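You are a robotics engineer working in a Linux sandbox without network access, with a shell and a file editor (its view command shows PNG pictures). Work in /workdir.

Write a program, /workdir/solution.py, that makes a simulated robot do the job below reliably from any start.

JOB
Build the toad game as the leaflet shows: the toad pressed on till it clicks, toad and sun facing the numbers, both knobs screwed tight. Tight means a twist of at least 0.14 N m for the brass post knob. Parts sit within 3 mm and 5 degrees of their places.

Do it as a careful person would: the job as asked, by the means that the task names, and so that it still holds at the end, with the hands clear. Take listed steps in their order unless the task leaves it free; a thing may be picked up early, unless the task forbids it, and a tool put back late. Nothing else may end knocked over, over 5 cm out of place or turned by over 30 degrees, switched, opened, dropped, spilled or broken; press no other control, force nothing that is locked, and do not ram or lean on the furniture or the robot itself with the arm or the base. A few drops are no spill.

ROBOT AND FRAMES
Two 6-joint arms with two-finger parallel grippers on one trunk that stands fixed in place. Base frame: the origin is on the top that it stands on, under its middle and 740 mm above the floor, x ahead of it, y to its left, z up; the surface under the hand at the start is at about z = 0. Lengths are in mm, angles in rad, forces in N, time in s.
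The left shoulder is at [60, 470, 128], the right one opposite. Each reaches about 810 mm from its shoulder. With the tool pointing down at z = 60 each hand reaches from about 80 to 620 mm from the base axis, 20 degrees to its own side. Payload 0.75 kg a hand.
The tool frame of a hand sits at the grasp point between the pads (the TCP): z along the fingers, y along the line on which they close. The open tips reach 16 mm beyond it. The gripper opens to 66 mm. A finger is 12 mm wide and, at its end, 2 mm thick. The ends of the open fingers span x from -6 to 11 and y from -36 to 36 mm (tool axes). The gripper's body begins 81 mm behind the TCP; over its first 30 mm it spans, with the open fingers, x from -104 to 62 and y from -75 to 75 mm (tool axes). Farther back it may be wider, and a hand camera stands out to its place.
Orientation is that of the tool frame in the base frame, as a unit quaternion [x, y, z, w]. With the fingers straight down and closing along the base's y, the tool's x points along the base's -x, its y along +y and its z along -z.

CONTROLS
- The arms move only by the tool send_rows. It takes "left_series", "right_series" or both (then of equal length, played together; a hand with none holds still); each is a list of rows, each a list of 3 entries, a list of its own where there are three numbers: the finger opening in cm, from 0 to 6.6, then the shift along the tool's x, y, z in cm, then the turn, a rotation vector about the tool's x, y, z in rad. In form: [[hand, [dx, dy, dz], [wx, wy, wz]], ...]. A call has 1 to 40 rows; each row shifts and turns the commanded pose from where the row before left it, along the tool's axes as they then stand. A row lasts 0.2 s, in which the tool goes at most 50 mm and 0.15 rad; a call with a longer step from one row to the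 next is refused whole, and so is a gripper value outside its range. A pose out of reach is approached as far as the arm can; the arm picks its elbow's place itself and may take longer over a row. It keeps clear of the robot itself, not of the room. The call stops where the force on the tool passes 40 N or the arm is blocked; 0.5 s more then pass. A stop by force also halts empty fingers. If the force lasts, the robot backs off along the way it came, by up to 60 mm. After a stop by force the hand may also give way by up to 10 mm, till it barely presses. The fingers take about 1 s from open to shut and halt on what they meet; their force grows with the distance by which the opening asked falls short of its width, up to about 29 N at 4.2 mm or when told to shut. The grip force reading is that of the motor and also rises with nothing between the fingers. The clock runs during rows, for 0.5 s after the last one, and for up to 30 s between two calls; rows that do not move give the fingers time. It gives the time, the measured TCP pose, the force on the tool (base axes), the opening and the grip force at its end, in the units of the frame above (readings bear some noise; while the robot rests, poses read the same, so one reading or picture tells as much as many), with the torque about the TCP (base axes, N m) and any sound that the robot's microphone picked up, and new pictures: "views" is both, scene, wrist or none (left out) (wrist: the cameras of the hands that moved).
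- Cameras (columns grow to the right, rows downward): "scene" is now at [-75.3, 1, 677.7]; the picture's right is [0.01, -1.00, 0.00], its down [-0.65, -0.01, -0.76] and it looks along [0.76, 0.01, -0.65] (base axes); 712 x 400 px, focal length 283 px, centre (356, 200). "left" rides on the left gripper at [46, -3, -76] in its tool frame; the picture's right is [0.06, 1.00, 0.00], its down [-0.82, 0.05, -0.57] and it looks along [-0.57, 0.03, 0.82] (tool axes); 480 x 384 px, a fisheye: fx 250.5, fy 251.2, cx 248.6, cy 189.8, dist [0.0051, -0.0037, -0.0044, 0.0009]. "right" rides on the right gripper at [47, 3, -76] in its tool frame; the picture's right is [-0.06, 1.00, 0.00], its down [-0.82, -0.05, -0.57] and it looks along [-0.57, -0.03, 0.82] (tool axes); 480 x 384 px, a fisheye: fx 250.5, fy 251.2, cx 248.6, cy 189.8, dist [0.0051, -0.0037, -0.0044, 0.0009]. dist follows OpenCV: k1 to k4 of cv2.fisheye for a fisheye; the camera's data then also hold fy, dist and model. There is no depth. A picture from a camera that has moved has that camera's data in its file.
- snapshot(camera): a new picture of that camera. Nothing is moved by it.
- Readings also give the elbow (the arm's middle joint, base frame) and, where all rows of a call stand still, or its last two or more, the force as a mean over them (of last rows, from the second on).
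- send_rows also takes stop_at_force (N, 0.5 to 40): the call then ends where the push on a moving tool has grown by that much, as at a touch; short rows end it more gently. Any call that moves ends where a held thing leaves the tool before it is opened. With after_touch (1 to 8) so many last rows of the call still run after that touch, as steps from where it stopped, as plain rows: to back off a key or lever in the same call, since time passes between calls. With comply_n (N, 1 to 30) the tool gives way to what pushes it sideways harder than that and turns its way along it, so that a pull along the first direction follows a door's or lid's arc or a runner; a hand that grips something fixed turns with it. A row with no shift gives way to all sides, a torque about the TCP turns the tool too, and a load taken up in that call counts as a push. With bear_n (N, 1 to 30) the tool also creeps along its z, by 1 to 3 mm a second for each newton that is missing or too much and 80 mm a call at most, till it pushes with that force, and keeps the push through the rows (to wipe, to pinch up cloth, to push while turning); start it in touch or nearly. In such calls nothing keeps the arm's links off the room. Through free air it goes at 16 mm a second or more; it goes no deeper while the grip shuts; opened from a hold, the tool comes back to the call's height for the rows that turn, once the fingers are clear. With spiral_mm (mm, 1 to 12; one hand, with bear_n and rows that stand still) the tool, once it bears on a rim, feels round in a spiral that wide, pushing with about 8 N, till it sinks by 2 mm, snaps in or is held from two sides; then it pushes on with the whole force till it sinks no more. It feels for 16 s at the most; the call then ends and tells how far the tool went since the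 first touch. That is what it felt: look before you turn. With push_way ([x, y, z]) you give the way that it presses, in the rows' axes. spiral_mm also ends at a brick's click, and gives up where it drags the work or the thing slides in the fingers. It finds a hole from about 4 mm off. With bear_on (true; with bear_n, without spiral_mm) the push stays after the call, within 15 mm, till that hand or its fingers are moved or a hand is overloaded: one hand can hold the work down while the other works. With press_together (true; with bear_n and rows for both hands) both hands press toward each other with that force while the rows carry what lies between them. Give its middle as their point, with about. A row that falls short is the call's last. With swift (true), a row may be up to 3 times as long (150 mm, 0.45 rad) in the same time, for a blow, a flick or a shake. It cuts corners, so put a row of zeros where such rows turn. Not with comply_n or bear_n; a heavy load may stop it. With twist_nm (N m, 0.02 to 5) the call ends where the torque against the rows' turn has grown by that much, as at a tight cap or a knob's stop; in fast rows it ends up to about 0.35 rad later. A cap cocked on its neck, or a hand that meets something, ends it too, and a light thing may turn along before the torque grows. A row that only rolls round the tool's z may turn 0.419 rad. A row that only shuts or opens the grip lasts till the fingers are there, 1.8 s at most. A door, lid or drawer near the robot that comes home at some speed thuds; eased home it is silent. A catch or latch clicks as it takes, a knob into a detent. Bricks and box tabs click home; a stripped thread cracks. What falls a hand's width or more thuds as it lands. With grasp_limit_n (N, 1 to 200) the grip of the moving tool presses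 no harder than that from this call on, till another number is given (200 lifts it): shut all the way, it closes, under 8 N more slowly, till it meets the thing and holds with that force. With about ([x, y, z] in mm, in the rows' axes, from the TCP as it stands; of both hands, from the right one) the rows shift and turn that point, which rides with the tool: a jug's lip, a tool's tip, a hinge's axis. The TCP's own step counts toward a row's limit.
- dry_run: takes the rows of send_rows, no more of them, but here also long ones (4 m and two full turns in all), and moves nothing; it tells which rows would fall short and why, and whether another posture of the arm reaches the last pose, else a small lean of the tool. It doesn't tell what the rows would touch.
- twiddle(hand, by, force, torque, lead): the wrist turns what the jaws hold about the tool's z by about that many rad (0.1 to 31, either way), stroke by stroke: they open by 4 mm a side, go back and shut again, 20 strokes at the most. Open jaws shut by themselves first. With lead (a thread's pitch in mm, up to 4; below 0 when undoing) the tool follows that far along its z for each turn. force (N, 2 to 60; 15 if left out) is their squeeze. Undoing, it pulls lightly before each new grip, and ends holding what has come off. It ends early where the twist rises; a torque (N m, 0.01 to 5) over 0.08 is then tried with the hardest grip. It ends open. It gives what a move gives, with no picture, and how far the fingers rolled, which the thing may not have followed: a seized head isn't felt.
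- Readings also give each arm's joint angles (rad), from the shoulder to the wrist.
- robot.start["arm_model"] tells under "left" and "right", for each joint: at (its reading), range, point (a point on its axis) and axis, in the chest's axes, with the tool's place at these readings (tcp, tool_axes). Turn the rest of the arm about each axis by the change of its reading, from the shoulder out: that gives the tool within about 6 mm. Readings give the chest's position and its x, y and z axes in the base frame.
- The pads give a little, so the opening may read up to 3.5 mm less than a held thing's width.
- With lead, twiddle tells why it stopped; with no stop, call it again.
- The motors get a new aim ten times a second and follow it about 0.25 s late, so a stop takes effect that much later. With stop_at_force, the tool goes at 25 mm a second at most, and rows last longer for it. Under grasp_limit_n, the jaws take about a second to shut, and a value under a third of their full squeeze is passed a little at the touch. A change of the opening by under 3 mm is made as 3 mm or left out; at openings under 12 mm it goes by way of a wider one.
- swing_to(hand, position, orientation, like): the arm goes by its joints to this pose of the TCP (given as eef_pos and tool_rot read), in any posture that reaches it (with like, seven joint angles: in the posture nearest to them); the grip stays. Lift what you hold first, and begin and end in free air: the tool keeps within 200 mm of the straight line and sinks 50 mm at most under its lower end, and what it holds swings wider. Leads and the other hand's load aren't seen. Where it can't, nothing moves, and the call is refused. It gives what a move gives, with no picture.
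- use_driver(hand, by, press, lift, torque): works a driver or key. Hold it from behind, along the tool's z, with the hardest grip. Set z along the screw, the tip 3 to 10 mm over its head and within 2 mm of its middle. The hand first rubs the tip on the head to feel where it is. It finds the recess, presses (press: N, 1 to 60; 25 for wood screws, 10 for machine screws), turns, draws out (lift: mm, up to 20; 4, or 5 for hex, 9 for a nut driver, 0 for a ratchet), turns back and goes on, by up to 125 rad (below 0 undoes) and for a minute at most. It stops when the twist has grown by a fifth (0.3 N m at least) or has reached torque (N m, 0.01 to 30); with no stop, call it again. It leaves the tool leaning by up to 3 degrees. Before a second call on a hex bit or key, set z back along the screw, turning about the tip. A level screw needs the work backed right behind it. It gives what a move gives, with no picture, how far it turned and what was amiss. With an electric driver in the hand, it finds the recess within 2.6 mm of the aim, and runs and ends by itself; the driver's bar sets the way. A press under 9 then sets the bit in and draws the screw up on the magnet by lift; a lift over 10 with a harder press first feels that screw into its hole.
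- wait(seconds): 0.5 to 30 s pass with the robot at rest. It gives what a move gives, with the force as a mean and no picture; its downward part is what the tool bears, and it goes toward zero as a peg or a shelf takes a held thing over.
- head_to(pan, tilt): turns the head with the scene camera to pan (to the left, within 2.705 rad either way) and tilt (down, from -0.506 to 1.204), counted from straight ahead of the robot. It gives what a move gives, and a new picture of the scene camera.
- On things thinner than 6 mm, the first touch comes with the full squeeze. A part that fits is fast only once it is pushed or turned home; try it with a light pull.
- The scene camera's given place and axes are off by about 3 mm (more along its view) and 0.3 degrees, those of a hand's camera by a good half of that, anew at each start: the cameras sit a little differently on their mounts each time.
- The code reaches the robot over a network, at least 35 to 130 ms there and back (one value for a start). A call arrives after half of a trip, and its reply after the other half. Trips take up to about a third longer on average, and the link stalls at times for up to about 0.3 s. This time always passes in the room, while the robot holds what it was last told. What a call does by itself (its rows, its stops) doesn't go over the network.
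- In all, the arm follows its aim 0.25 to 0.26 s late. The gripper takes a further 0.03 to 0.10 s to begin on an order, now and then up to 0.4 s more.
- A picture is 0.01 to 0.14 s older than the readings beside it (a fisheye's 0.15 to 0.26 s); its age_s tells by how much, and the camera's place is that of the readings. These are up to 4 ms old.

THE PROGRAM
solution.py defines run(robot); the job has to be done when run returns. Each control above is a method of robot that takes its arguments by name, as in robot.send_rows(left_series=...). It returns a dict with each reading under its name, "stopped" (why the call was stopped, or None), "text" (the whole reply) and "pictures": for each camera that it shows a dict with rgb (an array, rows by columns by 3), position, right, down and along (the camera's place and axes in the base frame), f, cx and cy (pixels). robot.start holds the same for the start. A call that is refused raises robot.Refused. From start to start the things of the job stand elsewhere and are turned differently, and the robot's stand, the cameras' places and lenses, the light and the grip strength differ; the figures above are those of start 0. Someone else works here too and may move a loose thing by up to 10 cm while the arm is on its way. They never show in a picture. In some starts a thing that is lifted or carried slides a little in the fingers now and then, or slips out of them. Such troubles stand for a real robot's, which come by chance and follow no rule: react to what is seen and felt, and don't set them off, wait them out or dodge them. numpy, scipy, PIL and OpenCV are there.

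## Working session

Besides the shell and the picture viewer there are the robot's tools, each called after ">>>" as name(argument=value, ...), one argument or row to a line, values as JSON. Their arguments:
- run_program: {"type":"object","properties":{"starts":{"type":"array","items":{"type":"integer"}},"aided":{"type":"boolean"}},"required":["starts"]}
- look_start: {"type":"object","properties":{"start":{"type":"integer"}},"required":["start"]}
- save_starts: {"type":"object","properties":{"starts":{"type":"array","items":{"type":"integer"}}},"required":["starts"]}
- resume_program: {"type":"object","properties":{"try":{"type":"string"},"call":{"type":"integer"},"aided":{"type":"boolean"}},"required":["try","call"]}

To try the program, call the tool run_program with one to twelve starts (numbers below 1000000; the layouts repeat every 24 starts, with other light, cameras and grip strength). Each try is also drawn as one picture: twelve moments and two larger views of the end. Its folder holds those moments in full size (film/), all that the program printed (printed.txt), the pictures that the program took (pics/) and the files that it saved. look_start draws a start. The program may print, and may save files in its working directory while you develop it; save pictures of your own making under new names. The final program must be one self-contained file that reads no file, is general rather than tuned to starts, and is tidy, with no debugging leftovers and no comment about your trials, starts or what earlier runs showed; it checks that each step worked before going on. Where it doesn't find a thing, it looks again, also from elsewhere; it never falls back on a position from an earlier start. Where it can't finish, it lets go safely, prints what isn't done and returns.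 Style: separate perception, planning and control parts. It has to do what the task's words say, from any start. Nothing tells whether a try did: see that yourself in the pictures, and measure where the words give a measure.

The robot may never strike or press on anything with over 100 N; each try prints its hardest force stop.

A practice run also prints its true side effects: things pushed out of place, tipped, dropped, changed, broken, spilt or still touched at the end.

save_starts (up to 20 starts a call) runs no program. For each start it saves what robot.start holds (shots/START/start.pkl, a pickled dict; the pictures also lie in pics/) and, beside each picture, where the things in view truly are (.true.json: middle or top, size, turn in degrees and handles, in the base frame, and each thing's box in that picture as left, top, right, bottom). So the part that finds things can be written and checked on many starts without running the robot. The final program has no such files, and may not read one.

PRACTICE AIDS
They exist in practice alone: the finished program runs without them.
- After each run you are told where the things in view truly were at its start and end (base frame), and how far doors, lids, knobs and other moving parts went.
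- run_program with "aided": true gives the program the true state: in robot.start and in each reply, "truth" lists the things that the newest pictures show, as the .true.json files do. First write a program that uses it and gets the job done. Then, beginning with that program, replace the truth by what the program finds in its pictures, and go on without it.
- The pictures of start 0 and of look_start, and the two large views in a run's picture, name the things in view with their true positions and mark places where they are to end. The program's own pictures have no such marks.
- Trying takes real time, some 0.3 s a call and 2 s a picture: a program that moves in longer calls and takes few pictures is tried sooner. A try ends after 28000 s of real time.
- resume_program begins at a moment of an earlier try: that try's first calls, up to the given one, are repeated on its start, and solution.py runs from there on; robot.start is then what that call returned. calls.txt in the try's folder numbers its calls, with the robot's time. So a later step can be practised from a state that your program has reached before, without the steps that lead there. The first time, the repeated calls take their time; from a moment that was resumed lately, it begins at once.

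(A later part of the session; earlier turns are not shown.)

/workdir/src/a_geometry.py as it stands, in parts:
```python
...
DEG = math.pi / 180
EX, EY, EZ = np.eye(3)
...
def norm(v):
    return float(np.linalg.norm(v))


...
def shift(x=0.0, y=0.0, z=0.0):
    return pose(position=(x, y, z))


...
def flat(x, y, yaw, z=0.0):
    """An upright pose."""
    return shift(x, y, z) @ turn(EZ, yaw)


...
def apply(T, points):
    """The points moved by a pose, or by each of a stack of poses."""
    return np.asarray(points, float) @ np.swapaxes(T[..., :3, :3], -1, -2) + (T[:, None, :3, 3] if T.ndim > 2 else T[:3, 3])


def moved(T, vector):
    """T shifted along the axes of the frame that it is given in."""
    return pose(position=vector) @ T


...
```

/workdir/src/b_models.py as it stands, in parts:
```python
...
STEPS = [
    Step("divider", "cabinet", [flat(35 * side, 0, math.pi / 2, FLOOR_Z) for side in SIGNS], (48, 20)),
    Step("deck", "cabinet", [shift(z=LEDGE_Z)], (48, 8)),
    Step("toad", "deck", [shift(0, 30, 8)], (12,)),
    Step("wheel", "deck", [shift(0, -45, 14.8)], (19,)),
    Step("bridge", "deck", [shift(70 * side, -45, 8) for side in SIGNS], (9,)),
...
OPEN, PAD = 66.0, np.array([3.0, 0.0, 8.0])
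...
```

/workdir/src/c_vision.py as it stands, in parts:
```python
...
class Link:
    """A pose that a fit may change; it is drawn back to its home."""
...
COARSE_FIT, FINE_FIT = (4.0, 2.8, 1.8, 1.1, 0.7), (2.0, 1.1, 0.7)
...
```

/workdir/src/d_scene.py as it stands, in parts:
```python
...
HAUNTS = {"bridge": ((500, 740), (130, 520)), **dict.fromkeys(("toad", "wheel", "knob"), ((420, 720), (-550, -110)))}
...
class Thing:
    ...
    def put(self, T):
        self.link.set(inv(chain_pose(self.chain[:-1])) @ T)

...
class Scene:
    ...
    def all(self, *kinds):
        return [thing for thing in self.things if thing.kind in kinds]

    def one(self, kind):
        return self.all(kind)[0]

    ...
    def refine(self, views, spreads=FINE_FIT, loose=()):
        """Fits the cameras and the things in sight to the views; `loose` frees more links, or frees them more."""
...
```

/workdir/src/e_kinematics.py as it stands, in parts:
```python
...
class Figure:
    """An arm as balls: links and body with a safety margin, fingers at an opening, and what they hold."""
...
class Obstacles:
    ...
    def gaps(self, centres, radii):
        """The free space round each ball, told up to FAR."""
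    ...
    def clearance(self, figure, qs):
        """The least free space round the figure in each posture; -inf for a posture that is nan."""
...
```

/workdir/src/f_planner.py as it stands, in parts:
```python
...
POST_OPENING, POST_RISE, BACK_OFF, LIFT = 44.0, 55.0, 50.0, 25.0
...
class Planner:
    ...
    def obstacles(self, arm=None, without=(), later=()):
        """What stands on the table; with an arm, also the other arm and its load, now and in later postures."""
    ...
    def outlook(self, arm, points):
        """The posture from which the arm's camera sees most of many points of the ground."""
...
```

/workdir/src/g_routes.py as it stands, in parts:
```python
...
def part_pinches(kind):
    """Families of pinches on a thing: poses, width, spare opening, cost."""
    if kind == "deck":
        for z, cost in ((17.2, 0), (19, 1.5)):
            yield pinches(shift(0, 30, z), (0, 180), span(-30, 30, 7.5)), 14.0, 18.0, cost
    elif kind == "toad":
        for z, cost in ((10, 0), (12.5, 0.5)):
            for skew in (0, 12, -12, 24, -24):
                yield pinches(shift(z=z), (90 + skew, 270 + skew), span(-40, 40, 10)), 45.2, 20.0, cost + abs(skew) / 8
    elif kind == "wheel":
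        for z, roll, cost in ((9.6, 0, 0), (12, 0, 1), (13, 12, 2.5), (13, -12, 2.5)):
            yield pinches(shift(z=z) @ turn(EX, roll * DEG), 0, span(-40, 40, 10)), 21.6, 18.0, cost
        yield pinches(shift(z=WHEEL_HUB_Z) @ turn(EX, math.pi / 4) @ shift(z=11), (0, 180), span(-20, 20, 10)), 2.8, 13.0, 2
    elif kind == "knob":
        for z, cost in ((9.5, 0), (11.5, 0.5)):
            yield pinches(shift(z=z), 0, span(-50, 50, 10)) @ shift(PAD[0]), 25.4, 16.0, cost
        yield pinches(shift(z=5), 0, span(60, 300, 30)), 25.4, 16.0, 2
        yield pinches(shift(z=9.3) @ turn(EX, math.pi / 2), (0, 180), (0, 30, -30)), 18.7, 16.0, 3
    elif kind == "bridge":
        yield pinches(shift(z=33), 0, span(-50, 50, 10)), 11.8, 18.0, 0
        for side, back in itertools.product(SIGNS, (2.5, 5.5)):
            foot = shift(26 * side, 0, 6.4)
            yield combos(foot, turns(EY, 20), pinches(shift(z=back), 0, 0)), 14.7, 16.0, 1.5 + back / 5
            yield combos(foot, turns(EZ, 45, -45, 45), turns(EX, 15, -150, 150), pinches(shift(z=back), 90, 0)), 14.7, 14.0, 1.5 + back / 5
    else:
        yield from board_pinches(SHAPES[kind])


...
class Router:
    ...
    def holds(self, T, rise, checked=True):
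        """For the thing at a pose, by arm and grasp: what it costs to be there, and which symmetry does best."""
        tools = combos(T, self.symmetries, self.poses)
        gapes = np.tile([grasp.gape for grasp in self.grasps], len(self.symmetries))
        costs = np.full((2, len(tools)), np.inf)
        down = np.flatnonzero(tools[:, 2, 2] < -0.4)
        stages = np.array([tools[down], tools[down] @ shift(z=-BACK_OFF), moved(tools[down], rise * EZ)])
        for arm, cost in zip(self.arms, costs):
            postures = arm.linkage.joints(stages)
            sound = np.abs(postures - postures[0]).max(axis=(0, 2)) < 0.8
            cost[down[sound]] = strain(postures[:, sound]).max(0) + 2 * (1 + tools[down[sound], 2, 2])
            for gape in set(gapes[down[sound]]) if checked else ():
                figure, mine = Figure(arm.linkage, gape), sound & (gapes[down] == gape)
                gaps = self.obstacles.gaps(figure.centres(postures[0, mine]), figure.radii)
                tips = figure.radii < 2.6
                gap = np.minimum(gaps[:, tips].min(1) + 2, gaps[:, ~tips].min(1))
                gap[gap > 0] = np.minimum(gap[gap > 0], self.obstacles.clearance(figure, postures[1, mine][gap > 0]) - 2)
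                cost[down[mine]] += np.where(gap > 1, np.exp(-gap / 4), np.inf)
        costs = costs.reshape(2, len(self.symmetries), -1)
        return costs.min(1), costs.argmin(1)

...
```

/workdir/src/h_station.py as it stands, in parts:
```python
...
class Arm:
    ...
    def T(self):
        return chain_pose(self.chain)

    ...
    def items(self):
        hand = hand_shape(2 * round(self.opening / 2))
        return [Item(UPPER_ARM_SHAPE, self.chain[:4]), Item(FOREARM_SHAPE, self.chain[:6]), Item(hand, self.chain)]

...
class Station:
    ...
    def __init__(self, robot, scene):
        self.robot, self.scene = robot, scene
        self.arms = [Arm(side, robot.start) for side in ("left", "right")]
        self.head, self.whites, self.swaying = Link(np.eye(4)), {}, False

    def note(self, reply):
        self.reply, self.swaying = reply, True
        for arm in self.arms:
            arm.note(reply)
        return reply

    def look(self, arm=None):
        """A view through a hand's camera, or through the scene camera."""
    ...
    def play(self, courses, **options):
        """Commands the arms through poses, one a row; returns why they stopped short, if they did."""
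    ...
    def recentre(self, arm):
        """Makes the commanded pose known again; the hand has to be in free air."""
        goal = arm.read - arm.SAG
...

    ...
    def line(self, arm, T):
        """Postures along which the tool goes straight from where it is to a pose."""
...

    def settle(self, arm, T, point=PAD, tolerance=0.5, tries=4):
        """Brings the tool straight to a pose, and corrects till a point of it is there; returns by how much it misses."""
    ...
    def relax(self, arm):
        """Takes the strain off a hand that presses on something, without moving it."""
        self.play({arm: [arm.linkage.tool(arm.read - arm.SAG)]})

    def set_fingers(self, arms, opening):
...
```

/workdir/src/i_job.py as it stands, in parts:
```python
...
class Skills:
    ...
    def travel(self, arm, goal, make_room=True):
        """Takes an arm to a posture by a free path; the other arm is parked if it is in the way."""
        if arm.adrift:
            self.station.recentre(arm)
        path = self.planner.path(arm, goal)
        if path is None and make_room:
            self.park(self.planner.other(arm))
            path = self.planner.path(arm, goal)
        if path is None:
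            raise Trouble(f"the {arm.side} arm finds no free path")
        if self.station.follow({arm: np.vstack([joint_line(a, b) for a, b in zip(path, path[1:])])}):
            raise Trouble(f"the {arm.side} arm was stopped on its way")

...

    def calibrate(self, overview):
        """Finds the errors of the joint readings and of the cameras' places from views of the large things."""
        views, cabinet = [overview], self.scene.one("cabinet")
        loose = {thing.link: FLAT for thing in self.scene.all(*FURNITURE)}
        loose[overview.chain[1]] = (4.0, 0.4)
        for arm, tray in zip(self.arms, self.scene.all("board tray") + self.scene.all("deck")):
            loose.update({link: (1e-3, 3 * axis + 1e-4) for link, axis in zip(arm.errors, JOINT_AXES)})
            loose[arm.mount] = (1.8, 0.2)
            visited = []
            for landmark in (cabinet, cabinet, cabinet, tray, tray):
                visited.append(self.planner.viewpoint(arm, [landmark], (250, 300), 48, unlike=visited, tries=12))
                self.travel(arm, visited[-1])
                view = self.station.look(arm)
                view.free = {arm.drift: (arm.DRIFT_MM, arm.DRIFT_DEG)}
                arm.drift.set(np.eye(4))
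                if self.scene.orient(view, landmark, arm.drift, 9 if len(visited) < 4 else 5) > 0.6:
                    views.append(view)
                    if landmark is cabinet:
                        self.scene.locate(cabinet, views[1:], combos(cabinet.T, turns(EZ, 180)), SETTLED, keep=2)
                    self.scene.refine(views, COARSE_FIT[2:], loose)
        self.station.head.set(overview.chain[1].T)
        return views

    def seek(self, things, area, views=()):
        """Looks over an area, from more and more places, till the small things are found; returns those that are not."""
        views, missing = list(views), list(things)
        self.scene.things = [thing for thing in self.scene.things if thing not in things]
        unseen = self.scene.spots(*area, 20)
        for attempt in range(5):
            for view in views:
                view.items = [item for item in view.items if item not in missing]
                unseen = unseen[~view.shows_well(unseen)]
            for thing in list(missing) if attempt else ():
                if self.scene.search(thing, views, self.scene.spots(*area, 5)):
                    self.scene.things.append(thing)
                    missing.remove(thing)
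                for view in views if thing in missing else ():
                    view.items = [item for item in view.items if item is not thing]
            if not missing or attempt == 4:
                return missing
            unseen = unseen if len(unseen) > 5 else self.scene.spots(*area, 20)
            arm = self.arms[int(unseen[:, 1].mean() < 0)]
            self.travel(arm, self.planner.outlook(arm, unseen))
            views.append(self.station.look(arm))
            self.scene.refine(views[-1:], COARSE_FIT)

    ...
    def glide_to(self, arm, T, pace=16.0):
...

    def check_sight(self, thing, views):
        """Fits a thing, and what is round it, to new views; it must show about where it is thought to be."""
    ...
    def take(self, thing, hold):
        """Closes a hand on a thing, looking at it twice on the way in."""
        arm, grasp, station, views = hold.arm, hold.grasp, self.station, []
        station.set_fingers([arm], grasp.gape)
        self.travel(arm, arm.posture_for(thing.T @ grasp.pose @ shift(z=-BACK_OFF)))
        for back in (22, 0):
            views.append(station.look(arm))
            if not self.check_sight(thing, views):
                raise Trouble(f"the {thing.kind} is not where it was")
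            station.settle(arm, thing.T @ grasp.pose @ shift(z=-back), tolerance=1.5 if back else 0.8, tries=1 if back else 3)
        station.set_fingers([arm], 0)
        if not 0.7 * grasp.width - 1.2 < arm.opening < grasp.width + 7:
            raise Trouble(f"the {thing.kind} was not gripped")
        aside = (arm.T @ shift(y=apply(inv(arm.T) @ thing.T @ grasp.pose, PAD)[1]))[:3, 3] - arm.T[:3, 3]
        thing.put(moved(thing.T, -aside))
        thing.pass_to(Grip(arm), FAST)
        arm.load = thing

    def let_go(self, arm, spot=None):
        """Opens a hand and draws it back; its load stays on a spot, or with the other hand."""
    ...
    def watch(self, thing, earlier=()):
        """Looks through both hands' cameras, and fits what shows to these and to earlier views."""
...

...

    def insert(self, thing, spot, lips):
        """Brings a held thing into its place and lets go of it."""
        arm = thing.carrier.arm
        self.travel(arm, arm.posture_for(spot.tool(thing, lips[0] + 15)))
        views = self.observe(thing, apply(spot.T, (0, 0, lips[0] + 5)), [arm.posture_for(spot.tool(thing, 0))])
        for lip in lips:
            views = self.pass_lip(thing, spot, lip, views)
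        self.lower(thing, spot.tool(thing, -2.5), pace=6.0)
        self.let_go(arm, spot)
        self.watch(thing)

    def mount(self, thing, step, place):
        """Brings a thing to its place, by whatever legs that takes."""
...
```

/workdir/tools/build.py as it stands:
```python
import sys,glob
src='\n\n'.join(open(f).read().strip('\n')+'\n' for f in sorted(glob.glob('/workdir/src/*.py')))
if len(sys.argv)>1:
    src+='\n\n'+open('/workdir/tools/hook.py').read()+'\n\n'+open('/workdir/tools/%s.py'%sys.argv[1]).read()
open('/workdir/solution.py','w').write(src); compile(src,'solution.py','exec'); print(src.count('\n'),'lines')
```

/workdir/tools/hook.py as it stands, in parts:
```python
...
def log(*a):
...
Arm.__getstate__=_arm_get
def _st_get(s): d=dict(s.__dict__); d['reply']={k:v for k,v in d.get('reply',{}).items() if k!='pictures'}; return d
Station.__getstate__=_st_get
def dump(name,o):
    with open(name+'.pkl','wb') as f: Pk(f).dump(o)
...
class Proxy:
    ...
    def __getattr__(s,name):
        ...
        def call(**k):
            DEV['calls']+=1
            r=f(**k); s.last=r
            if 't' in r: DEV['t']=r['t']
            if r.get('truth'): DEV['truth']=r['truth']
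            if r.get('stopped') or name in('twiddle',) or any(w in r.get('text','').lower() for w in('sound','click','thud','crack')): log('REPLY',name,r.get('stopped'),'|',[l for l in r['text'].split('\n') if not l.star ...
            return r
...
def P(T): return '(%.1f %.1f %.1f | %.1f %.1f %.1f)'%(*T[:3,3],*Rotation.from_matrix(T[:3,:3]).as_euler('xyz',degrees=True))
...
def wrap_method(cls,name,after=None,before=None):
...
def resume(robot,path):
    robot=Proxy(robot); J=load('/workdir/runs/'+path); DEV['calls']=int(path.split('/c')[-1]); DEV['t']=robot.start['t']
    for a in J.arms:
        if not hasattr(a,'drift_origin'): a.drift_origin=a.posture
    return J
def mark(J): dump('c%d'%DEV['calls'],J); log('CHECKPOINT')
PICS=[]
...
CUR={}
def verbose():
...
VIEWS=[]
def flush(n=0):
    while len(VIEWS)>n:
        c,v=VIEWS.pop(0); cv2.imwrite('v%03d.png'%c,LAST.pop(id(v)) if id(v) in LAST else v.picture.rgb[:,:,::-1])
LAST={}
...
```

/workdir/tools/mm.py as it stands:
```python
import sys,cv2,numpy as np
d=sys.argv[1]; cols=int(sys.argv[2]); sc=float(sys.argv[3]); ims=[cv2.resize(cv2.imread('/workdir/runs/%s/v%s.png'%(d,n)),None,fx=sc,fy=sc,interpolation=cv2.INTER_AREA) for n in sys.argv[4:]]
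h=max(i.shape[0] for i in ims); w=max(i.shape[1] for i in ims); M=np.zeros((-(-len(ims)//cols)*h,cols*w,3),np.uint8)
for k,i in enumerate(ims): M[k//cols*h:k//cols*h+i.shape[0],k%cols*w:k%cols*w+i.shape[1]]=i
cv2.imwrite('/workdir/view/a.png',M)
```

```bash
cd /workdir; cat runs/022_start0/log.txt | grep -v "^left_\|^chest\|^head\|joint\|elbow"
```

```text
[269 402 0] ROUTE toad right fit 4.6 pad[ 0  0 12] lean30 w45 (404.2 15.1 66.5 | -0.2 0.1 90.8) None
[273 409 7] sight toad True [0.77 0.91] (580.3 -200.5 5.0 | 0.0 -0.0 91.2)
[276 412 11] sight toad True [0.75 0.9 ] (579.8 -201.0 5.0 | 0.0 -0.0 90.6)
[279 416 15] fingers 0 [41.6]
[282 419 20] sight toad True [0.75 0.86] (578.5 -201.0 29.2 | 1.0 -0.7 91.2)
[285 424 29] sight toad True [0.77 0.87] (400.9 13.7 94.0 | -0.2 -0.0 91.6)
[291 434 49] in hand (0.07 0.26 -1.70 | -0.52 0.91 -2.86)
[291 434 49] sight toad True [0.66 0.85] (402.2 14.2 94.3 | -1.0 0.6 89.9)
[291 434 49] observed 3 x -0.1..0.5 y 1.4..2.0 z 27.0..28.5 (0.28 -0.03 0.46 | -1.56 0.25 -1.47)
[298 444 65] watch x 0.3..0.5 y -0.6..-0.5 z 16.4..16.5 | x 0.4..0.7 y -1.1..-0.9 z 17.9..18.7 [0.56 0.87]
[304 448 74] watch x -0.2..-0.1 y -0.2..-0.1 z 15.3..15.4 | x -0.7..0.7 y -1.1..0.1 z 17.2..18.5 [0.68 0.86]
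[311 454 85] watch x -0.1..0.1 y -0.1..0.1 z 15.5..15.6 | x 0.3..0.3 y -0.2..-0.2 z 16.1..16.6 [0.7  0.87]
[311 454 85] CHECKPOINT
[312 457 89] lowered (-2.33 -0.12 -3.13 | -0.44 0.03 0.61) [-0.3  2.   4.5]
[316 460 96] watch x -0.0..0.3 y -0.5..-0.3 z 8.6..9.2 | x 0.3..0.6 y -0.0..0.2 z 8.8..9.5 [0.7  0.86]
[317 462 101] lowered (-3.97 0.57 -3.85 | -0.17 -0.32 0.16) [-0.1  1.5  5.2]
[321 464 109] watch x 0.6..0.7 y -1.6..-1.5 z 2.1..2.6 | x 0.2..0.4 y 0.9..1.2 z -0.7..3.7 [0.71 0.86]
[321 464 109] CHECKPOINT
[322 467 117] 10 t: 467.1
right_eef_pos: [402.8, 15.3, 88.9]
right_tool_rot: [0.022, 0.962, 0.008, 0.273]
right_force: [-3.0, -2.3, 8.9]
right_mean force: [-2.71, -1.55, 10.01]
right_ft_torque: [-0.16, 0.1, -0.05]
right_grip_width: 41.6
right_grip_force: 28.8
[322 467 117] (0.63 0.39 0.25 | 0.14 -0.11 -0.32)
[326 469 125] watch x 0.4..0.7 y 1.1..1.6 z -1.3..3.2 | x 0.2..0.2 y 0.7..0.9 z -0.8..3.1 [0.72 0.86]
[327 472 133] 20 t: 472.5
right_eef_pos: [403.3, 15.5, 84.5]
right_tool_rot: [0.024, 0.96, 0.012, 0.278]
right_force: [-8.6, -9.9, 18.1]
right_mean force: [-6.18, -6.08, 16.65]
right_ft_torque: [-0.26, 0.21, -0.07]
right_grip_width: 40.8
right_grip_force: 27.2
heard: snap
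[327 472 133] (1.99 0.59 3.92 | -0.19 -0.77 0.06)
[331 475 140] watch x 0.6..0.7 y 0.2..0.4 z -4.4..-1.3 | x -0.7..-0.4 y -0.1..0.3 z -1.7..-0.3 [0.59 0.85]
[332 478 146] 30 t: 477.8
right_eef_pos: [403.6, 15.6, 84.3]
right_tool_rot: [0.025, 0.959, 0.013, 0.284]
right_force: [-13.4, -16.9, 29.2]
right_mean force: [-13.34, -14.87, 28.02]
right_ft_torque: [-0.45, 0.33, -0.18]
right_grip_width: 40.8
right_grip_force: 26.7
[332 478 146] (2.06 0.83 4.87 | -0.23 -1.62 0.26)
[336 480 153] watch x -0.3..0.1 y -0.3..-0.0 z -1.6..-0.6 | x -1.5..-0.8 y -0.7..-0.0 z -0.9..-0.3 [0.64 0.86]
```

```bash
cd /workdir; python3 - <<'E'
p='src/h_station.py'; s=open(p).read()
s=s.replace("self.head, self.whites, self.swaying = Link(np.eye(4)), {}, False","self.head, self.whites, self.swaying, self.sounds = Link(np.eye(4)), {}, False, \"\"")
s=s.replace('''        self.reply, self.swaying = reply, True
''','''        self.swaying = True
        self.sounds += "".join(line for line in reply["text"].splitlines() if line.startswith("heard"))
''')
s=s.replace('''        self.play({arm: [arm.linkage.tool(arm.read - arm.SAG)]})
''','''        if arm.adrift:
            self.recentre(arm)
        else:
            self.play({arm: [arm.linkage.tool(arm.read - arm.SAG)]})

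    def bear(self, arm, force, rows=10, **options):
        """Pushes straight down with a force."""
        self.play({arm: [arm.commanded] * rows}, bear_n=force, push_way=(-arm.T[2, :3]).tolist(), **options)
        arm.adrift = True
''')
open(p,'w').write(s)
p='src/i_job.py'; s=open(p).read()
s=s.replace('''    def insert(self, thing, spot, lips):''','''    def press_toad(self, arm, toad):
        """Presses on the toad's back with the fingertips."""
        tool = arm.T @ shift(z=BACK_OFF)
        tool = moved(tool, apply(toad.T, (0, 0, 50)) - apply(tool, (PAD[0], 0, 15)))
        self.glide_to(arm, tool @ shift(z=-10))
        self.station.set_fingers([arm], 24)
        self.scene.refine([self.station.look(arm)], COARSE_FIT)
        tool = moved(tool, apply(toad.T, (0, 0, 44)) - apply(tool, (PAD[0], 0, 15)))
        self.station.settle(arm, tool, tolerance=1.0)
        self.station.bear(arm, 30)
        self.station.relax(arm)
        self.glide_to(arm, moved(arm.T, 30 * EZ))

    def insert(self, thing, spot, lips):''')
open(p,'w').write(s)
p='tools/hook.py'; s=open(p).read()
s=s.replace("def _st_get(s): d=dict(s.__dict__); d['reply']={k:v for k,v in d.get('reply',{}).items() if k!='pictures'}; return d\nStation.__getstate__=_st_get\n","")
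s=s.replace("    return J\ndef mark","    J.station.__dict__.setdefault('sounds','')\n    return J\ndef mark")
s=s.replace("in('sound','click','thud','crack')","in('heard',)")
open(p,'w').write(s)
E
cat > tools/x_fit.py <<'E'
verbose()
@guarded
def run(robot):
    J=resume(robot,'022_start0/c321'); sc=J.scene; st=J.station
    th,spot=J.dev; arm=th.carrier.arm; CUR['spot']=spot
    J.let_go(arm,spot); J.watch(th); J.press_toad(arm,th); J.watch(th); log(st.sounds); mark(J)
    J.mount(sc.one('wheel'),STEPS[3],STEPS[3].places[0]); mark(J)
    log(J.seek(sc.all('bridge'),HAUNTS['bridge'])); log([P(t.T) for t in sc.all('bridge')]); mark(J)
    for t,pl in zip(sc.all('bridge'),STEPS[4].places[::-1]): J.mount(t,STEPS[4],pl); mark(J)
E
python3 tools/build.py x_fit
```

```text
2294 lines
```

>>> resume_program(
  try="022_start0",
  call=321,
)

```text
start 0: the program crashed; ended at 564 s after 71 calls; force stops 0; side effects: none; picture: runs/023_start0/film.png
truly, at the start (base frame, mm): toad game cabinet middle [525.0, 2.0, 59.0], turned 90.0 degrees; cream sun board middle [357.0, 319.0, 58.0], turned 83.0 degrees; red side board middle [402.0, 314.0, 32.0], turned 83.0 degrees; red side board middle [448.0, 309.0, 32.0], turned 83.0 degrees; pale divider middle [494.0, 303.0, 28.0], turned 83.0 degrees; pale divider middle [539.0, 298.0, 28.0], turned 83.0 degrees; green deck middle [433.0, -282.0, 40.0], turned 89.0 degrees; yellow paddle wheel middle [578.0, -283.0, 16.0], turned 89.0 degrees; chrome bridge middle [585.0, 232.0, 23.0], turned 83.0 degrees; chrome bridge middle [627.0, 351.0, 22.0], turned -53.0 degrees; brass toad middle [582.0, -202.0, 34.0], turned 89.0 degrees; brass post knob middle [498.0, -455.0, 9.0], turned 142.0 degrees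; brass post knob middle [621.0, -445.0, 9.0], turned -131.0 degrees; toad game leaflet middle [171.0, 116.0, 133.0], turned 94.0 degrees; grey parts tray middle [483.0, -283.0, 12.0], turned 89.0 degrees; grey parts tray middle [478.0, 305.0, 10.0], turned 83.0 degrees
truly, at the end (base frame, mm): toad game cabinet middle [432.0, 13.0, 59.0], turned 91.0 degrees; cream sun board middle [356.0, 319.0, 58.0], turned 83.0 degrees; red side board middle [402.0, 314.0, 32.0], turned 83.0 degrees; red side board middle [447.0, 309.0, 32.0], turned 83.0 degrees; pale divider middle [431.0, 48.0, 33.0], turned -179.0 degrees; pale divider middle [432.0, -22.0, 33.0], turned 1.0 degrees; green deck middle [433.0, 14.0, 75.0], turned 91.0 degrees; yellow paddle wheel middle [479.0, 14.0, 84.0], turned 91.0 degrees; chrome bridge middle [584.0, 232.0, 23.0], turned 83.0 degrees; chrome bridge middle [626.0, 351.0, 22.0], turned -52.0 degrees; brass toad middle [407.0, 14.0, 95.0], turned 91.0 degrees; brass post knob middle [498.0, -455.0, 9.0], turned 142.0 degrees; brass post knob middle [621.0, -445.0, 9.0], turned -131.0 degrees; grey parts tray middle [477.0, 305.0, 10.0], turned 83.0 degrees; grey parts tray middle [491.0, -279.0, 12.0], turned 90.0 degrees; toad game leaflet middle [171.0, 116.0, 133.0], turned 94.0 degrees
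Traceback (most recent call last):
  File "solution.py", line 2280, in run
    try: f(robot)
         ~^^^^^^^
  File "solution.py", line 2294, in run
    for t,pl in zip(sc.all('bridge'),STEPS[4].places[::-1]): J.mount(t,STEPS[4],pl); mark(J)
                                                             ~~~~~~~^^^^^^^^^^^^^^^
  File "solution.py", line 2148, in mount
    self.take(thing, route.hold)
    ~~~~~~~~~^^^^^^^^^^^^^^^^^^^
  File "solution.py", line 2027, in take
    raise Trouble(f"the {thing.kind} is not where it was")
<run_path>.Trouble: the bridge is not where it was
```

```bash
cd /workdir; cat runs/023_start0/log.txt | grep -v "^left_\|^chest\|^head\|joint\|elbow"
```

```text
[327 469 92] watch x 0.2..0.4 y 0.9..1.2 z -0.7..3.7 | x -0.6..0.5 y 0.2..1.2 z 0.4..2.2 [0.69 0.83]
[339 481 111] watch x -0.3..0.3 y 0.9..1.6 z -0.3..2.8 | x -0.2..0.2 y -0.3..0.1 z -0.2..0.3 [0.69 0.86]
[339 481 111] heard: snap
[339 481 111] CHECKPOINT
[339 481 111] ROUTE wheel right fit 5.8 pad[ 0  0 10] lean40 w22 (479.8 15.6 73.0 | 0.2 0.0 90.7) None
[343 489 119] sight wheel True [0.86 0.86] (579.3 -283.7 5.0 | 0.0 -0.0 89.5)
[346 492 123] sight wheel True [0.87 0.88] (578.9 -283.6 5.0 | -0.0 -0.0 89.1)
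[350 497 128] fingers 0 [20.6]
[353 499 132] in hand (5.42 0.40 -1.42 | -0.70 0.64 -2.82)
[353 499 132] sight wheel True [0.84 0.86] (581.7 -279.0 29.4 | -0.6 0.3 86.6)
[356 505 141] sight wheel True [0.84 0.96] (475.8 22.6 108.7 | 0.1 1.3 90.4)
[362 511 154] in hand (-0.37 -0.64 -0.91 | 0.16 -0.07 1.25)
[362 511 155] sight wheel True [0.75 0.97] (475.3 21.2 109.5 | 0.4 2.0 90.7)
[362 511 155] observed 3 x 5.5..5.6 y 3.5..3.5 z 35.2..37.5 (-1.05 -1.14 -1.64 | -0.01 -0.82 1.47)
[369 519 167] watch x -0.5..-0.4 y 0.4..0.6 z 17.1..17.6 | x -0.4..-0.4 y -0.8..-0.8 z 16.6..17.3 [0.5  0.87]
[370 522 170] lowered (-0.06 1.10 -0.21 | -0.24 0.17 0.03) [ 8.5  7.7 -1.1]
[374 524 174] watch x -0.2..-0.2 y 1.1..1.2 z 12.0..12.3 | x -0.1..0.0 y 0.6..0.8 z 12.7..12.9 [0.73 0.92]
[375 526 178] lowered (-1.44 0.62 -2.86 | 0.05 -0.43 0.28) [-7.2 -6.8  7.1]
[381 530 185] watch x -0.7..-0.6 y 0.5..0.7 z 0.4..0.9 | x -0.8..-0.6 y -0.9..-0.3 z -0.0..0.6 [0.8  0.93]
[381 530 185] INSERTED wheel x -0.8..-0.6 y -0.9..-0.3 z -0.0..0.6
[381 530 185] CHECKPOINT
[388 555 212] []
[388 555 212] ['(564.4 228.5 5.0 | 0.0 -0.0 -48.8)', '(629.9 356.3 0.0 | 0.0 0.0 -54.3)']
[388 555 212] CHECKPOINT
[388 555 213] ROUTE bridge left fit 7.0 pad[ 0  0 33] lean50 w12 (479.2 -55.4 66.5 | 0.1 0.0 -89.4) None
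[392 564 221] sight bridge False [0.3 1. ] (563.6 229.2 5.0 | -0.0 -0.0 -48.8)
[392 564 221] Traceback (most recent call last):
  File "solution.py", line 2280, in run
    try: f(robot)
         ~^^^^^^^
  File "solution.py", line 2294, in run
    for t,pl in zip(sc.all('bridge'),STEPS[4].places[::-1]): J.mount(t,STEPS[4],pl); mark(J)
                                                             ~~~~~~~^^^^^^^^^^^^^^^
  File "solution.py", line 2148, in mount
    self.take(thing, route.hold)
    ~~~~~~~~~^^^^^^^^^^^^^^^^^^^
  File "solution.py", line 2027, in take
    raise Trouble(f"the {thing.kind} is not where it was")
<run_path>.Trouble: the bridge is not where it was
```

```bash
cd /workdir; ls runs/023_start0/v*.png | tr '\n' ' '; python3 tools/mm.py 023_start0 2 0.8 346 353 $(ls runs/023_start0/v*.png | tail -3 | sed 's/.*v//;s/.png//')
```

```text
runs/023_start0/v326.png runs/023_start0/v327.png runs/023_start0/v331.png runs/023_start0/v338.png runs/023_start0/v339.png runs/023_start0/v343.png runs/023_start0/v346.png runs/023_start0/v353.png runs/023_start0/v356.png runs/023_start0/v359.png runs/023_start0/v362.png runs/023_start0/v367.png runs/023_start0/v369.png runs/023_start0/v372.png runs/023_start0/v374.png runs/023_start0/v380.png runs/023_start0/v381.png runs/023_start0/v385.png runs/023_start0/v388.png runs/023_start0/v392.png 
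```

View /workdir/view/a.png

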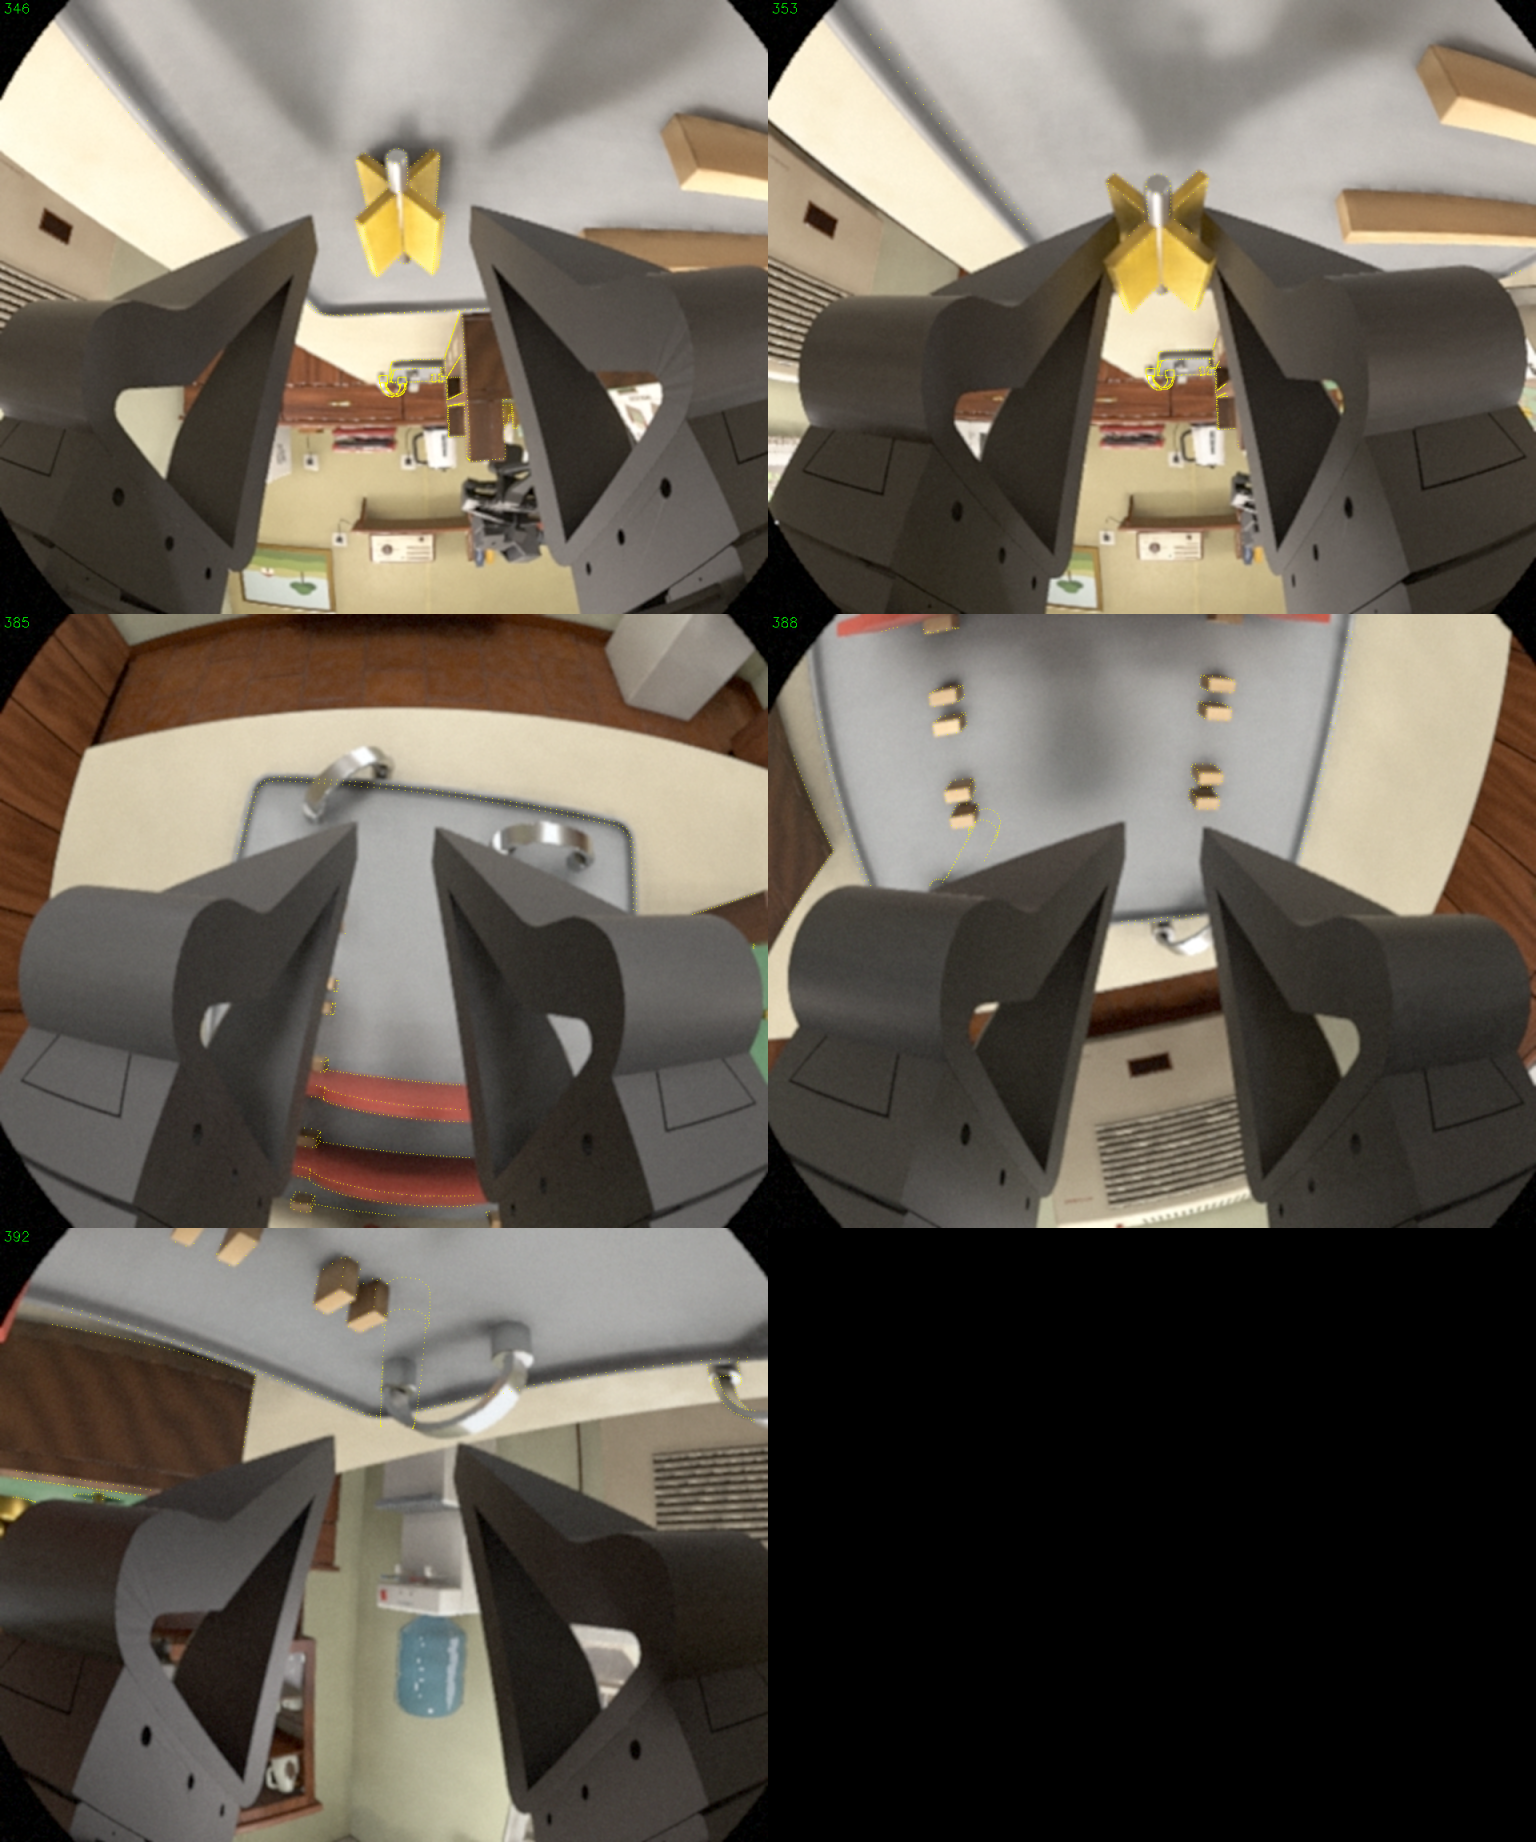

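```bash
cd /workdir; python3 - <<'E'
p='tools/hook.py'; s=open(p).read()
s=s.replace("        c,v=VIEWS.pop(0); cv2.imwrite","        c,v=VIEWS.pop(0); dump('v%03d'%c,v); cv2.imwrite")
open(p,'w').write(s)
E
cat > tools/t21.py <<'E'
exec(open('/workdir/tools/mv.py').read())
import glob
for f in sorted(glob.glob('/workdir/runs/023_start0/pics/*'))[-12:]: print(f)
E
python3 tools/t21.py; cat runs/023_start0/pics/$(ls runs/023_start0/pics | grep json | tail -1) | head -50; cat tools/t15.py tools/x_survey.py
```

```text
/workdir/runs/023_start0/pics/420_right.json
/workdir/runs/023_start0/pics/420_right.png
/workdir/runs/023_start0/pics/427_left.json
/workdir/runs/023_start0/pics/427_left.png
/workdir/runs/023_start0/pics/428_right.json
/workdir/runs/023_start0/pics/428_right.png
/workdir/runs/023_start0/pics/432_left.json
/workdir/runs/023_start0/pics/432_left.png
/workdir/runs/023_start0/pics/436_left.json
/workdir/runs/023_start0/pics/436_left.png
/workdir/runs/023_start0/pics/440_left.json
/workdir/runs/023_start0/pics/440_left.png
{"position": [475.9, 325.7, 90.6], "right": [0.7291, 0.6834, -0.0381], "down": [0.0794, -0.0293, 0.9964], "along": [0.6799, -0.7295, -0.0757], "f": 250.5, "cx": 248.6, "cy": 189.8, "fy": 251.2, "dist": [0.0051, -0.0037, -0.0044, 0.0009], "model": "fisheye", "age_s": 0.242}exec(open('/workdir/tools/mv.py').read())
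out=load('view/close2'); ims=[]
def br(p):
    solids=[lathe([(p['r'],0),(p['r'],p['h'])],'chrome',shift(p['x']*s),sides=16) for s in SIGNS]; A=np.linspace(0,math.pi,17)
    for a,b in zip(A,A[1:]): solids.append(prism([((p['a']+k)*math.cos(t),p['z']+(p['b']+k)*math.sin(t)) for t in (a,b) for k in (-p['t'],p['t'])],(-p['w'],p['w']),'chrome'))
    return Shape(solids,1.5)
def kn(p):
    dome=[(p['rd']*math.cos(a),p['h']+p['hd']*math.sin(a)) for a in np.linspace(0,1.35,5)]
    return Shape([lathe([(p['r'],p['z']),(p['r'],p['h'])],'brass'),lathe(dome,'brass'),lathe([(p['rf'],0),(p['rf'],p['z'])],'brass')],1.5)
def wh(p):
    hub=shift(z=p['z']); s=[lathe([(p['r'],-p['L']),(p['r'],p['L'])],'chrome',hub@turn(EY,math.pi/2),sides=12)]
    return Shape(s+[box((-p['l'],p['l']),(-p['R'],p['R']),(-p['t'],p['t']),'yellow',place=hub@turn(EX,k*math.pi/4)) for k in SIGNS],1.5)
for kind,b,Pm in (('bridge',br,dict(r=7.3,h=12,x=26,a=26,b=24.5,z=11,t=1.5,w=6)),('knob',kn,dict(r=13,z=2,h=12.5,rd=12.3,hd=6,rf=10)),('wheel',wh,dict(z=11,r=2.5,L=31,l=19,R=14.3,t=1.25))):
    pairs=[(v,t,1) for J,c in out for t,v in c if t.kind==kind]; free={}
    for v,t,_ in pairs:
        t.link.set(t.link.T); free[t.link]=FLAT if kind!='bridge' else ((3,3,1.5),(3,3,3)); free[v.chain[-2]]=(.5,.05)
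        if kind=='bridge' and tilt_of(t.T)<3*DEG: t.put(flat(*t.T[:2,3],yaw_of(t.T),5*(t.T[2,3]>2.5))); free[t.link]=FLAT
    bundle(pairs,free,b,Pm,list(Pm),(2,1.6,1.3,1,1,.8,.7,.7))
    if kind!='wheel': ims+=[draw(v,{'knob':5}.get(kind,3),roi=(*(v.pixels(t.middle)-{'knob':33}.get(kind,55)),)+({'knob':66}.get(kind,110),)*2,items=[t],col=(255,0,0)) for v,t,_ in pairs][::1 if kind=='knob' else 2]
montage(ims[:15],5)
wrap_method(Scene,'orient',lambda r,v,l,link,d:log('orient',l.kind,round(r,2),S(step_between(np.eye(4),link.T))))
wrap_method(Scene,'locate',lambda r,s,th,*a,**k:log('locate',th.kind,np.round(r,2),P(th.T)))
wrap_method(Station,'follow',lambda r,s,paths,*a,**k:[log('follow',arm.side,r,'miss',(arm.posture-p[-1])*1000,S(step_between(arm.linkage.tool(p[-1]),arm.linkage.tool(arm.posture)))) for arm,p in paths.items()])
def run(robot):
    robot=Proxy(robot); J=Skills(robot); views=J.survey()
    for a in J.arms: log(a.side,'offsets',a.offsets/DEG,'mount',S(step_between(a.nominal_mount,a.mount.T)),'lags',a.lags*1000)
    for v in views[1:]: log('drift',S(step_between(np.eye(4),v.chain[-2].T)))
    for t in J.scene.things: log(t.kind,P(t.T))
    log('head',S(step_between(np.eye(4),J.station.head.T)))
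    log(robot.last['text'])
    dump('survey',(J,views))
```

```bash
cd /workdir; python3 - <<'E'
p='src/g_routes.py'; s=open(p).read()
s=s.replace('''                gap = np.minimum(gaps[:, tips].min(1) + 2, gaps[:, ~tips].min(1))''','''                gap = np.minimum(gaps[:, tips].min(1) + 0.5, gaps[:, ~tips].min(1))''')
s=s.replace("np.where(gap > 1, np.exp(-gap / 4), np.inf)","np.where(gap > 1, 5 * np.exp(-gap / 2.5), np.inf)")
s=s.replace("for z, roll, cost in ((9.6, 0, 0), (12, 0, 1), (13, 12, 2.5), (13, -12, 2.5)):","for z, roll, cost in ((11, 0, 0), (13, 0, 0.5), (15, 0, 1.5), (14, 12, 2.5), (14, -12, 2.5)):")
s=s.replace("for z, cost in ((10, 0), (12.5, 0.5)):","for z, cost in ((11.5, 0), (14, 0.3)):")
open(p,'w').write(s)
p='src/i_job.py'; s=open(p).read()
s=s.replace('''            self.travel(arm, self.planner.outlook(arm, unseen))
''','''            self.open_wide(arm)
            self.travel(arm, self.planner.outlook(arm, unseen))
''')
s=s.replace('''        self.check_sight(thing, views)
        for _ in range(count):''','''        self.check_sight(thing, views)
        self.open_wide(watcher)
        for _ in range(count):''')
s=s.replace('''    def calibrate(self''','''    def open_wide(self, arm):
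        """Takes the fingers of an empty hand out of its camera's way."""
        if arm.load is None and arm.asked < OPEN and self.planner.obstacles(arm).clearance(Figure(arm.linkage, OPEN), arm.posture)[0] > 4:
            self.station.set_fingers([arm], OPEN)

    def calibrate(self''')
open(p,'w').write(s)
E
cat > tools/x_fit.py <<'E'
verbose()
wrap_method(Scene,'locate',lambda r,s,th,*a,**k:log('locate',th.kind,np.round(r,2),P(th.T)))
@guarded
def run(robot):
    J=resume(robot,'023_start0/c381'); sc=J.scene; st=J.station
    B=sc.all('bridge'); log(J.seek(B,HAUNTS['bridge'])); log([P(t.T) for t in B])
    B.sort(key=lambda t:t.T[1,3])
    if norm(B[0].T[:2,3]-(584,230))>8: B[0].put(flat(584,230,83*DEG,5))
    sc.things+=[t for t in B if t not in sc.things]
    for t,pl in zip(B,STEPS[4].places[::-1]): mark(J); J.mount(t,STEPS[4],pl)
    mark(J); J.mount(sc.one('sun board'),STEPS[5],STEPS[5].places[0]); mark(J)
    for t,pl in zip(sc.all('side board'),STEPS[6].places[::-1]): J.mount(t,STEPS[6],pl); mark(J)
E
python3 tools/build.py x_fit
```

```text
2304 lines
```

>>> resume_program(
  try="023_start0",
  call=381,
)

```text
start 0: the program crashed; ended at 661 s after 70 calls; force stops 0; side effects: none; picture: runs/024_start0/film.png
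truly, at the start (base frame, mm): toad game cabinet middle [525.0, 2.0, 59.0], turned 90.0 degrees; cream sun board middle [357.0, 319.0, 58.0], turned 83.0 degrees; red side board middle [402.0, 314.0, 32.0], turned 83.0 degrees; red side board middle [448.0, 309.0, 32.0], turned 83.0 degrees; pale divider middle [494.0, 303.0, 28.0], turned 83.0 degrees; pale divider middle [539.0, 298.0, 28.0], turned 83.0 degrees; green deck middle [433.0, -282.0, 40.0], turned 89.0 degrees; yellow paddle wheel middle [578.0, -283.0, 16.0], turned 89.0 degrees; chrome bridge middle [585.0, 232.0, 23.0], turned 83.0 degrees; chrome bridge middle [627.0, 351.0, 22.0], turned -53.0 degrees; brass toad middle [582.0, -202.0, 34.0], turned 89.0 degrees; brass post knob middle [498.0, -455.0, 9.0], turned 142.0 degrees; brass post knob middle [621.0, -445.0, 9.0], turned -131.0 degrees; toad game leaflet middle [171.0, 116.0, 133.0], turned 94.0 degrees; grey parts tray middle [483.0, -283.0, 12.0], turned 89.0 degrees; grey parts tray middle [478.0, 305.0, 10.0], turned 83.0 degrees
truly, at the end (base frame, mm): toad game cabinet middle [432.0, 13.0, 59.0], turned 91.0 degrees; cream sun board middle [356.0, 319.0, 58.0], turned 83.0 degrees; red side board middle [402.0, 314.0, 32.0], turned 83.0 degrees; red side board middle [447.0, 309.0, 32.0], turned 83.0 degrees; pale divider middle [431.0, 48.0, 33.0], turned -179.0 degrees; pale divider middle [432.0, -22.0, 33.0], turned 1.0 degrees; green deck middle [433.0, 14.0, 75.0], turned 91.0 degrees; yellow paddle wheel middle [479.0, 14.0, 84.0], turned 91.0 degrees; chrome bridge middle [479.0, -56.0, 84.0], turned 91.0 degrees; chrome bridge middle [626.0, 351.0, 22.0], turned -52.0 degrees; brass toad middle [407.0, 14.0,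 95.0], turned 91.0 degrees; brass post knob middle [498.0, -455.0, 9.0], turned 142.0 degrees; grey parts tray middle [477.0, 305.0, 10.0], turned 83.0 degrees; grey parts tray middle [491.0, -279.0, 12.0], turned 90.0 degrees; toad game leaflet middle [171.0, 116.0, 133.0], turned 94.0 degrees
Traceback (most recent call last):
  File "solution.py", line 2287, in run
    try: f(robot)
         ~^^^^^^^
  File "solution.py", line 2302, in run
    for t,pl in zip(B,STEPS[4].places[::-1]): mark(J); J.mount(t,STEPS[4],pl)
                                                       ~~~~~~~^^^^^^^^^^^^^^^
  File "solution.py", line 2155, in mount
    self.take(thing, route.hold)
    ~~~~~~~~~^^^^^^^^^^^^^^^^^^^
  File "solution.py", line 2033, in take
    raise Trouble(f"the {thing.kind} is not where it was")
<run_path>.Trouble: the bridge is not where it was
```

```bash
cd /workdir; cat runs/024_start0/log.txt | grep -v "^left_\|^chest\|^head\|joint\|elbow"
```

```text
[385 537 90] locate bridge [0.51 1.  ] (737.1 152.8 6.8 | 94.1 0.2 -9.9)
[385 537 91] locate bridge [0.51 1.  ] (737.1 152.8 6.8 | 94.1 0.2 -9.9)
[389 553 111] locate bridge [0.52 1.  ] (579.7 188.2 11.8 | 100.1 -3.8 87.8)
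[389 553 113] locate bridge [0.52 1.  ] (579.7 188.2 11.8 | 100.1 -3.8 87.8)
[393 570 136] locate bridge [0.55 1.  ] (506.7 146.9 6.8 | 96.2 -0.5 110.9)
[393 570 140] locate bridge [0.55 1.  ] (506.7 146.9 6.8 | 96.2 -0.5 110.9)
[396 582 159] locate bridge [0.79 1.  ] (586.5 235.1 9.1 | 0.3 -0.6 -96.5)
[396 582 164] locate bridge [0.54 1.  ] (506.6 146.7 6.7 | 96.0 -0.4 111.2)
[396 582 164] [<<run_path>.Thing object at 0x7fc4cb574dd0>]
[396 582 164] ['(586.5 235.1 9.1 | 0.3 -0.6 -96.5)', '(506.6 146.7 6.7 | 96.0 -0.4 111.2)']
[396 582 164] CHECKPOINT
[396 582 165] ROUTE bridge left fit 7.1 pad[ 0  0 33] lean40 w12 (479.7 -55.0 68.5 | -0.8 0.7 91.2) None
[400 599 179] sight bridge True [0.68 1.  ] (585.9 231.9 3.8 | -0.2 -0.1 83.9)
[403 602 183] sight bridge True [0.8 1. ] (586.2 231.2 3.3 | 0.3 -0.0 82.8)
[407 606 187] fingers 0 [10.8]
[410 609 191] sight bridge True [0.82 1.  ] (587.7 235.4 56.2 | 0.3 -1.9 82.3)
[414 619 205] sight bridge True [0.76 1.  ] (471.3 -53.3 86.8 | -0.6 -1.1 90.3)
[421 628 222] locate bridge [0.77 1.  ] (471.6 -54.6 90.7 | -1.2 2.6 90.3)
[421 628 222] in hand (-0.82 0.75 -0.23 | -0.29 0.68 -0.22)
[421 628 223] sight bridge True [0.77 1.  ] (471.9 -54.1 90.5 | -1.8 1.7 90.6)
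[421 628 223] observed 3 x 0.8..0.8 y 6.8..6.8 z 23.0..25.4 (0.19 0.21 -5.86 | 0.68 -1.21 0.39)
[428 637 236] watch x 0.2..0.3 y -1.0..-0.8 z 13.9..14.1 | x -0.4..-0.2 y -1.8..-1.0 z 15.3..16.2 [0.7 1. ]
[435 643 248] watch x -0.5..-0.5 y -0.7..-0.4 z 11.0..11.1 | x -0.7..-0.6 y -0.7..-0.2 z 11.8..12.1 [0.7 1. ]
[436 646 253] lowered (0.10 -0.22 -0.13 | 0.05 -0.01 0.17) [11.9 -9.6 -0.7]
[440 648 258] watch x 0.0..0.0 y -0.3..-0.2 z 2.1..2.2 | x 0.6..0.6 y -0.4..-0.1 z 2.8..3.6 [0.69 1.  ]
[441 650 261] lowered (1.04 -0.45 -1.53 | 0.06 -0.17 -0.02) [10.9 -9.9  0.1]
[447 655 270] watch x 0.3..0.3 y -0.5..-0.4 z -0.8..-0.6 | x -0.2..-0.1 y -0.2..-0.0 z -0.4..0.0 [0.84 1.  ]
[447 655 270] INSERTED bridge x -0.2..-0.1 y -0.2..-0.0 z -0.4..0.0
[447 655 270] CHECKPOINT
[447 655 270] ROUTE bridge left fit 2.5 pad[ 0  0 33] lean20 w12 (477.4 85.5 66.2 | -0.1 0.0 90.7) None
[451 661 277] sight bridge False [0.04 1.  ] (584.0 234.8 7.7 | 1.0 -2.7 -96.1)
[451 661 277] Traceback (most recent call last):
  File "solution.py", line 2287, in run
    try: f(robot)
         ~^^^^^^^
  File "solution.py", line 2302, in run
    for t,pl in zip(B,STEPS[4].places[::-1]): mark(J); J.mount(t,STEPS[4],pl)
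                                                       ~~~~~~~^^^^^^^^^^^^^^^
  File "solution.py", line 2155, in mount
    self.take(thing, route.hold)
    ~~~~~~~~~^^^^^^^^^^^^^^^^^^^
  File "solution.py", line 2033, in take
    raise Trouble(f"the {thing.kind} is not where it was")
<run_path>.Trouble: the bridge is not where it was
```

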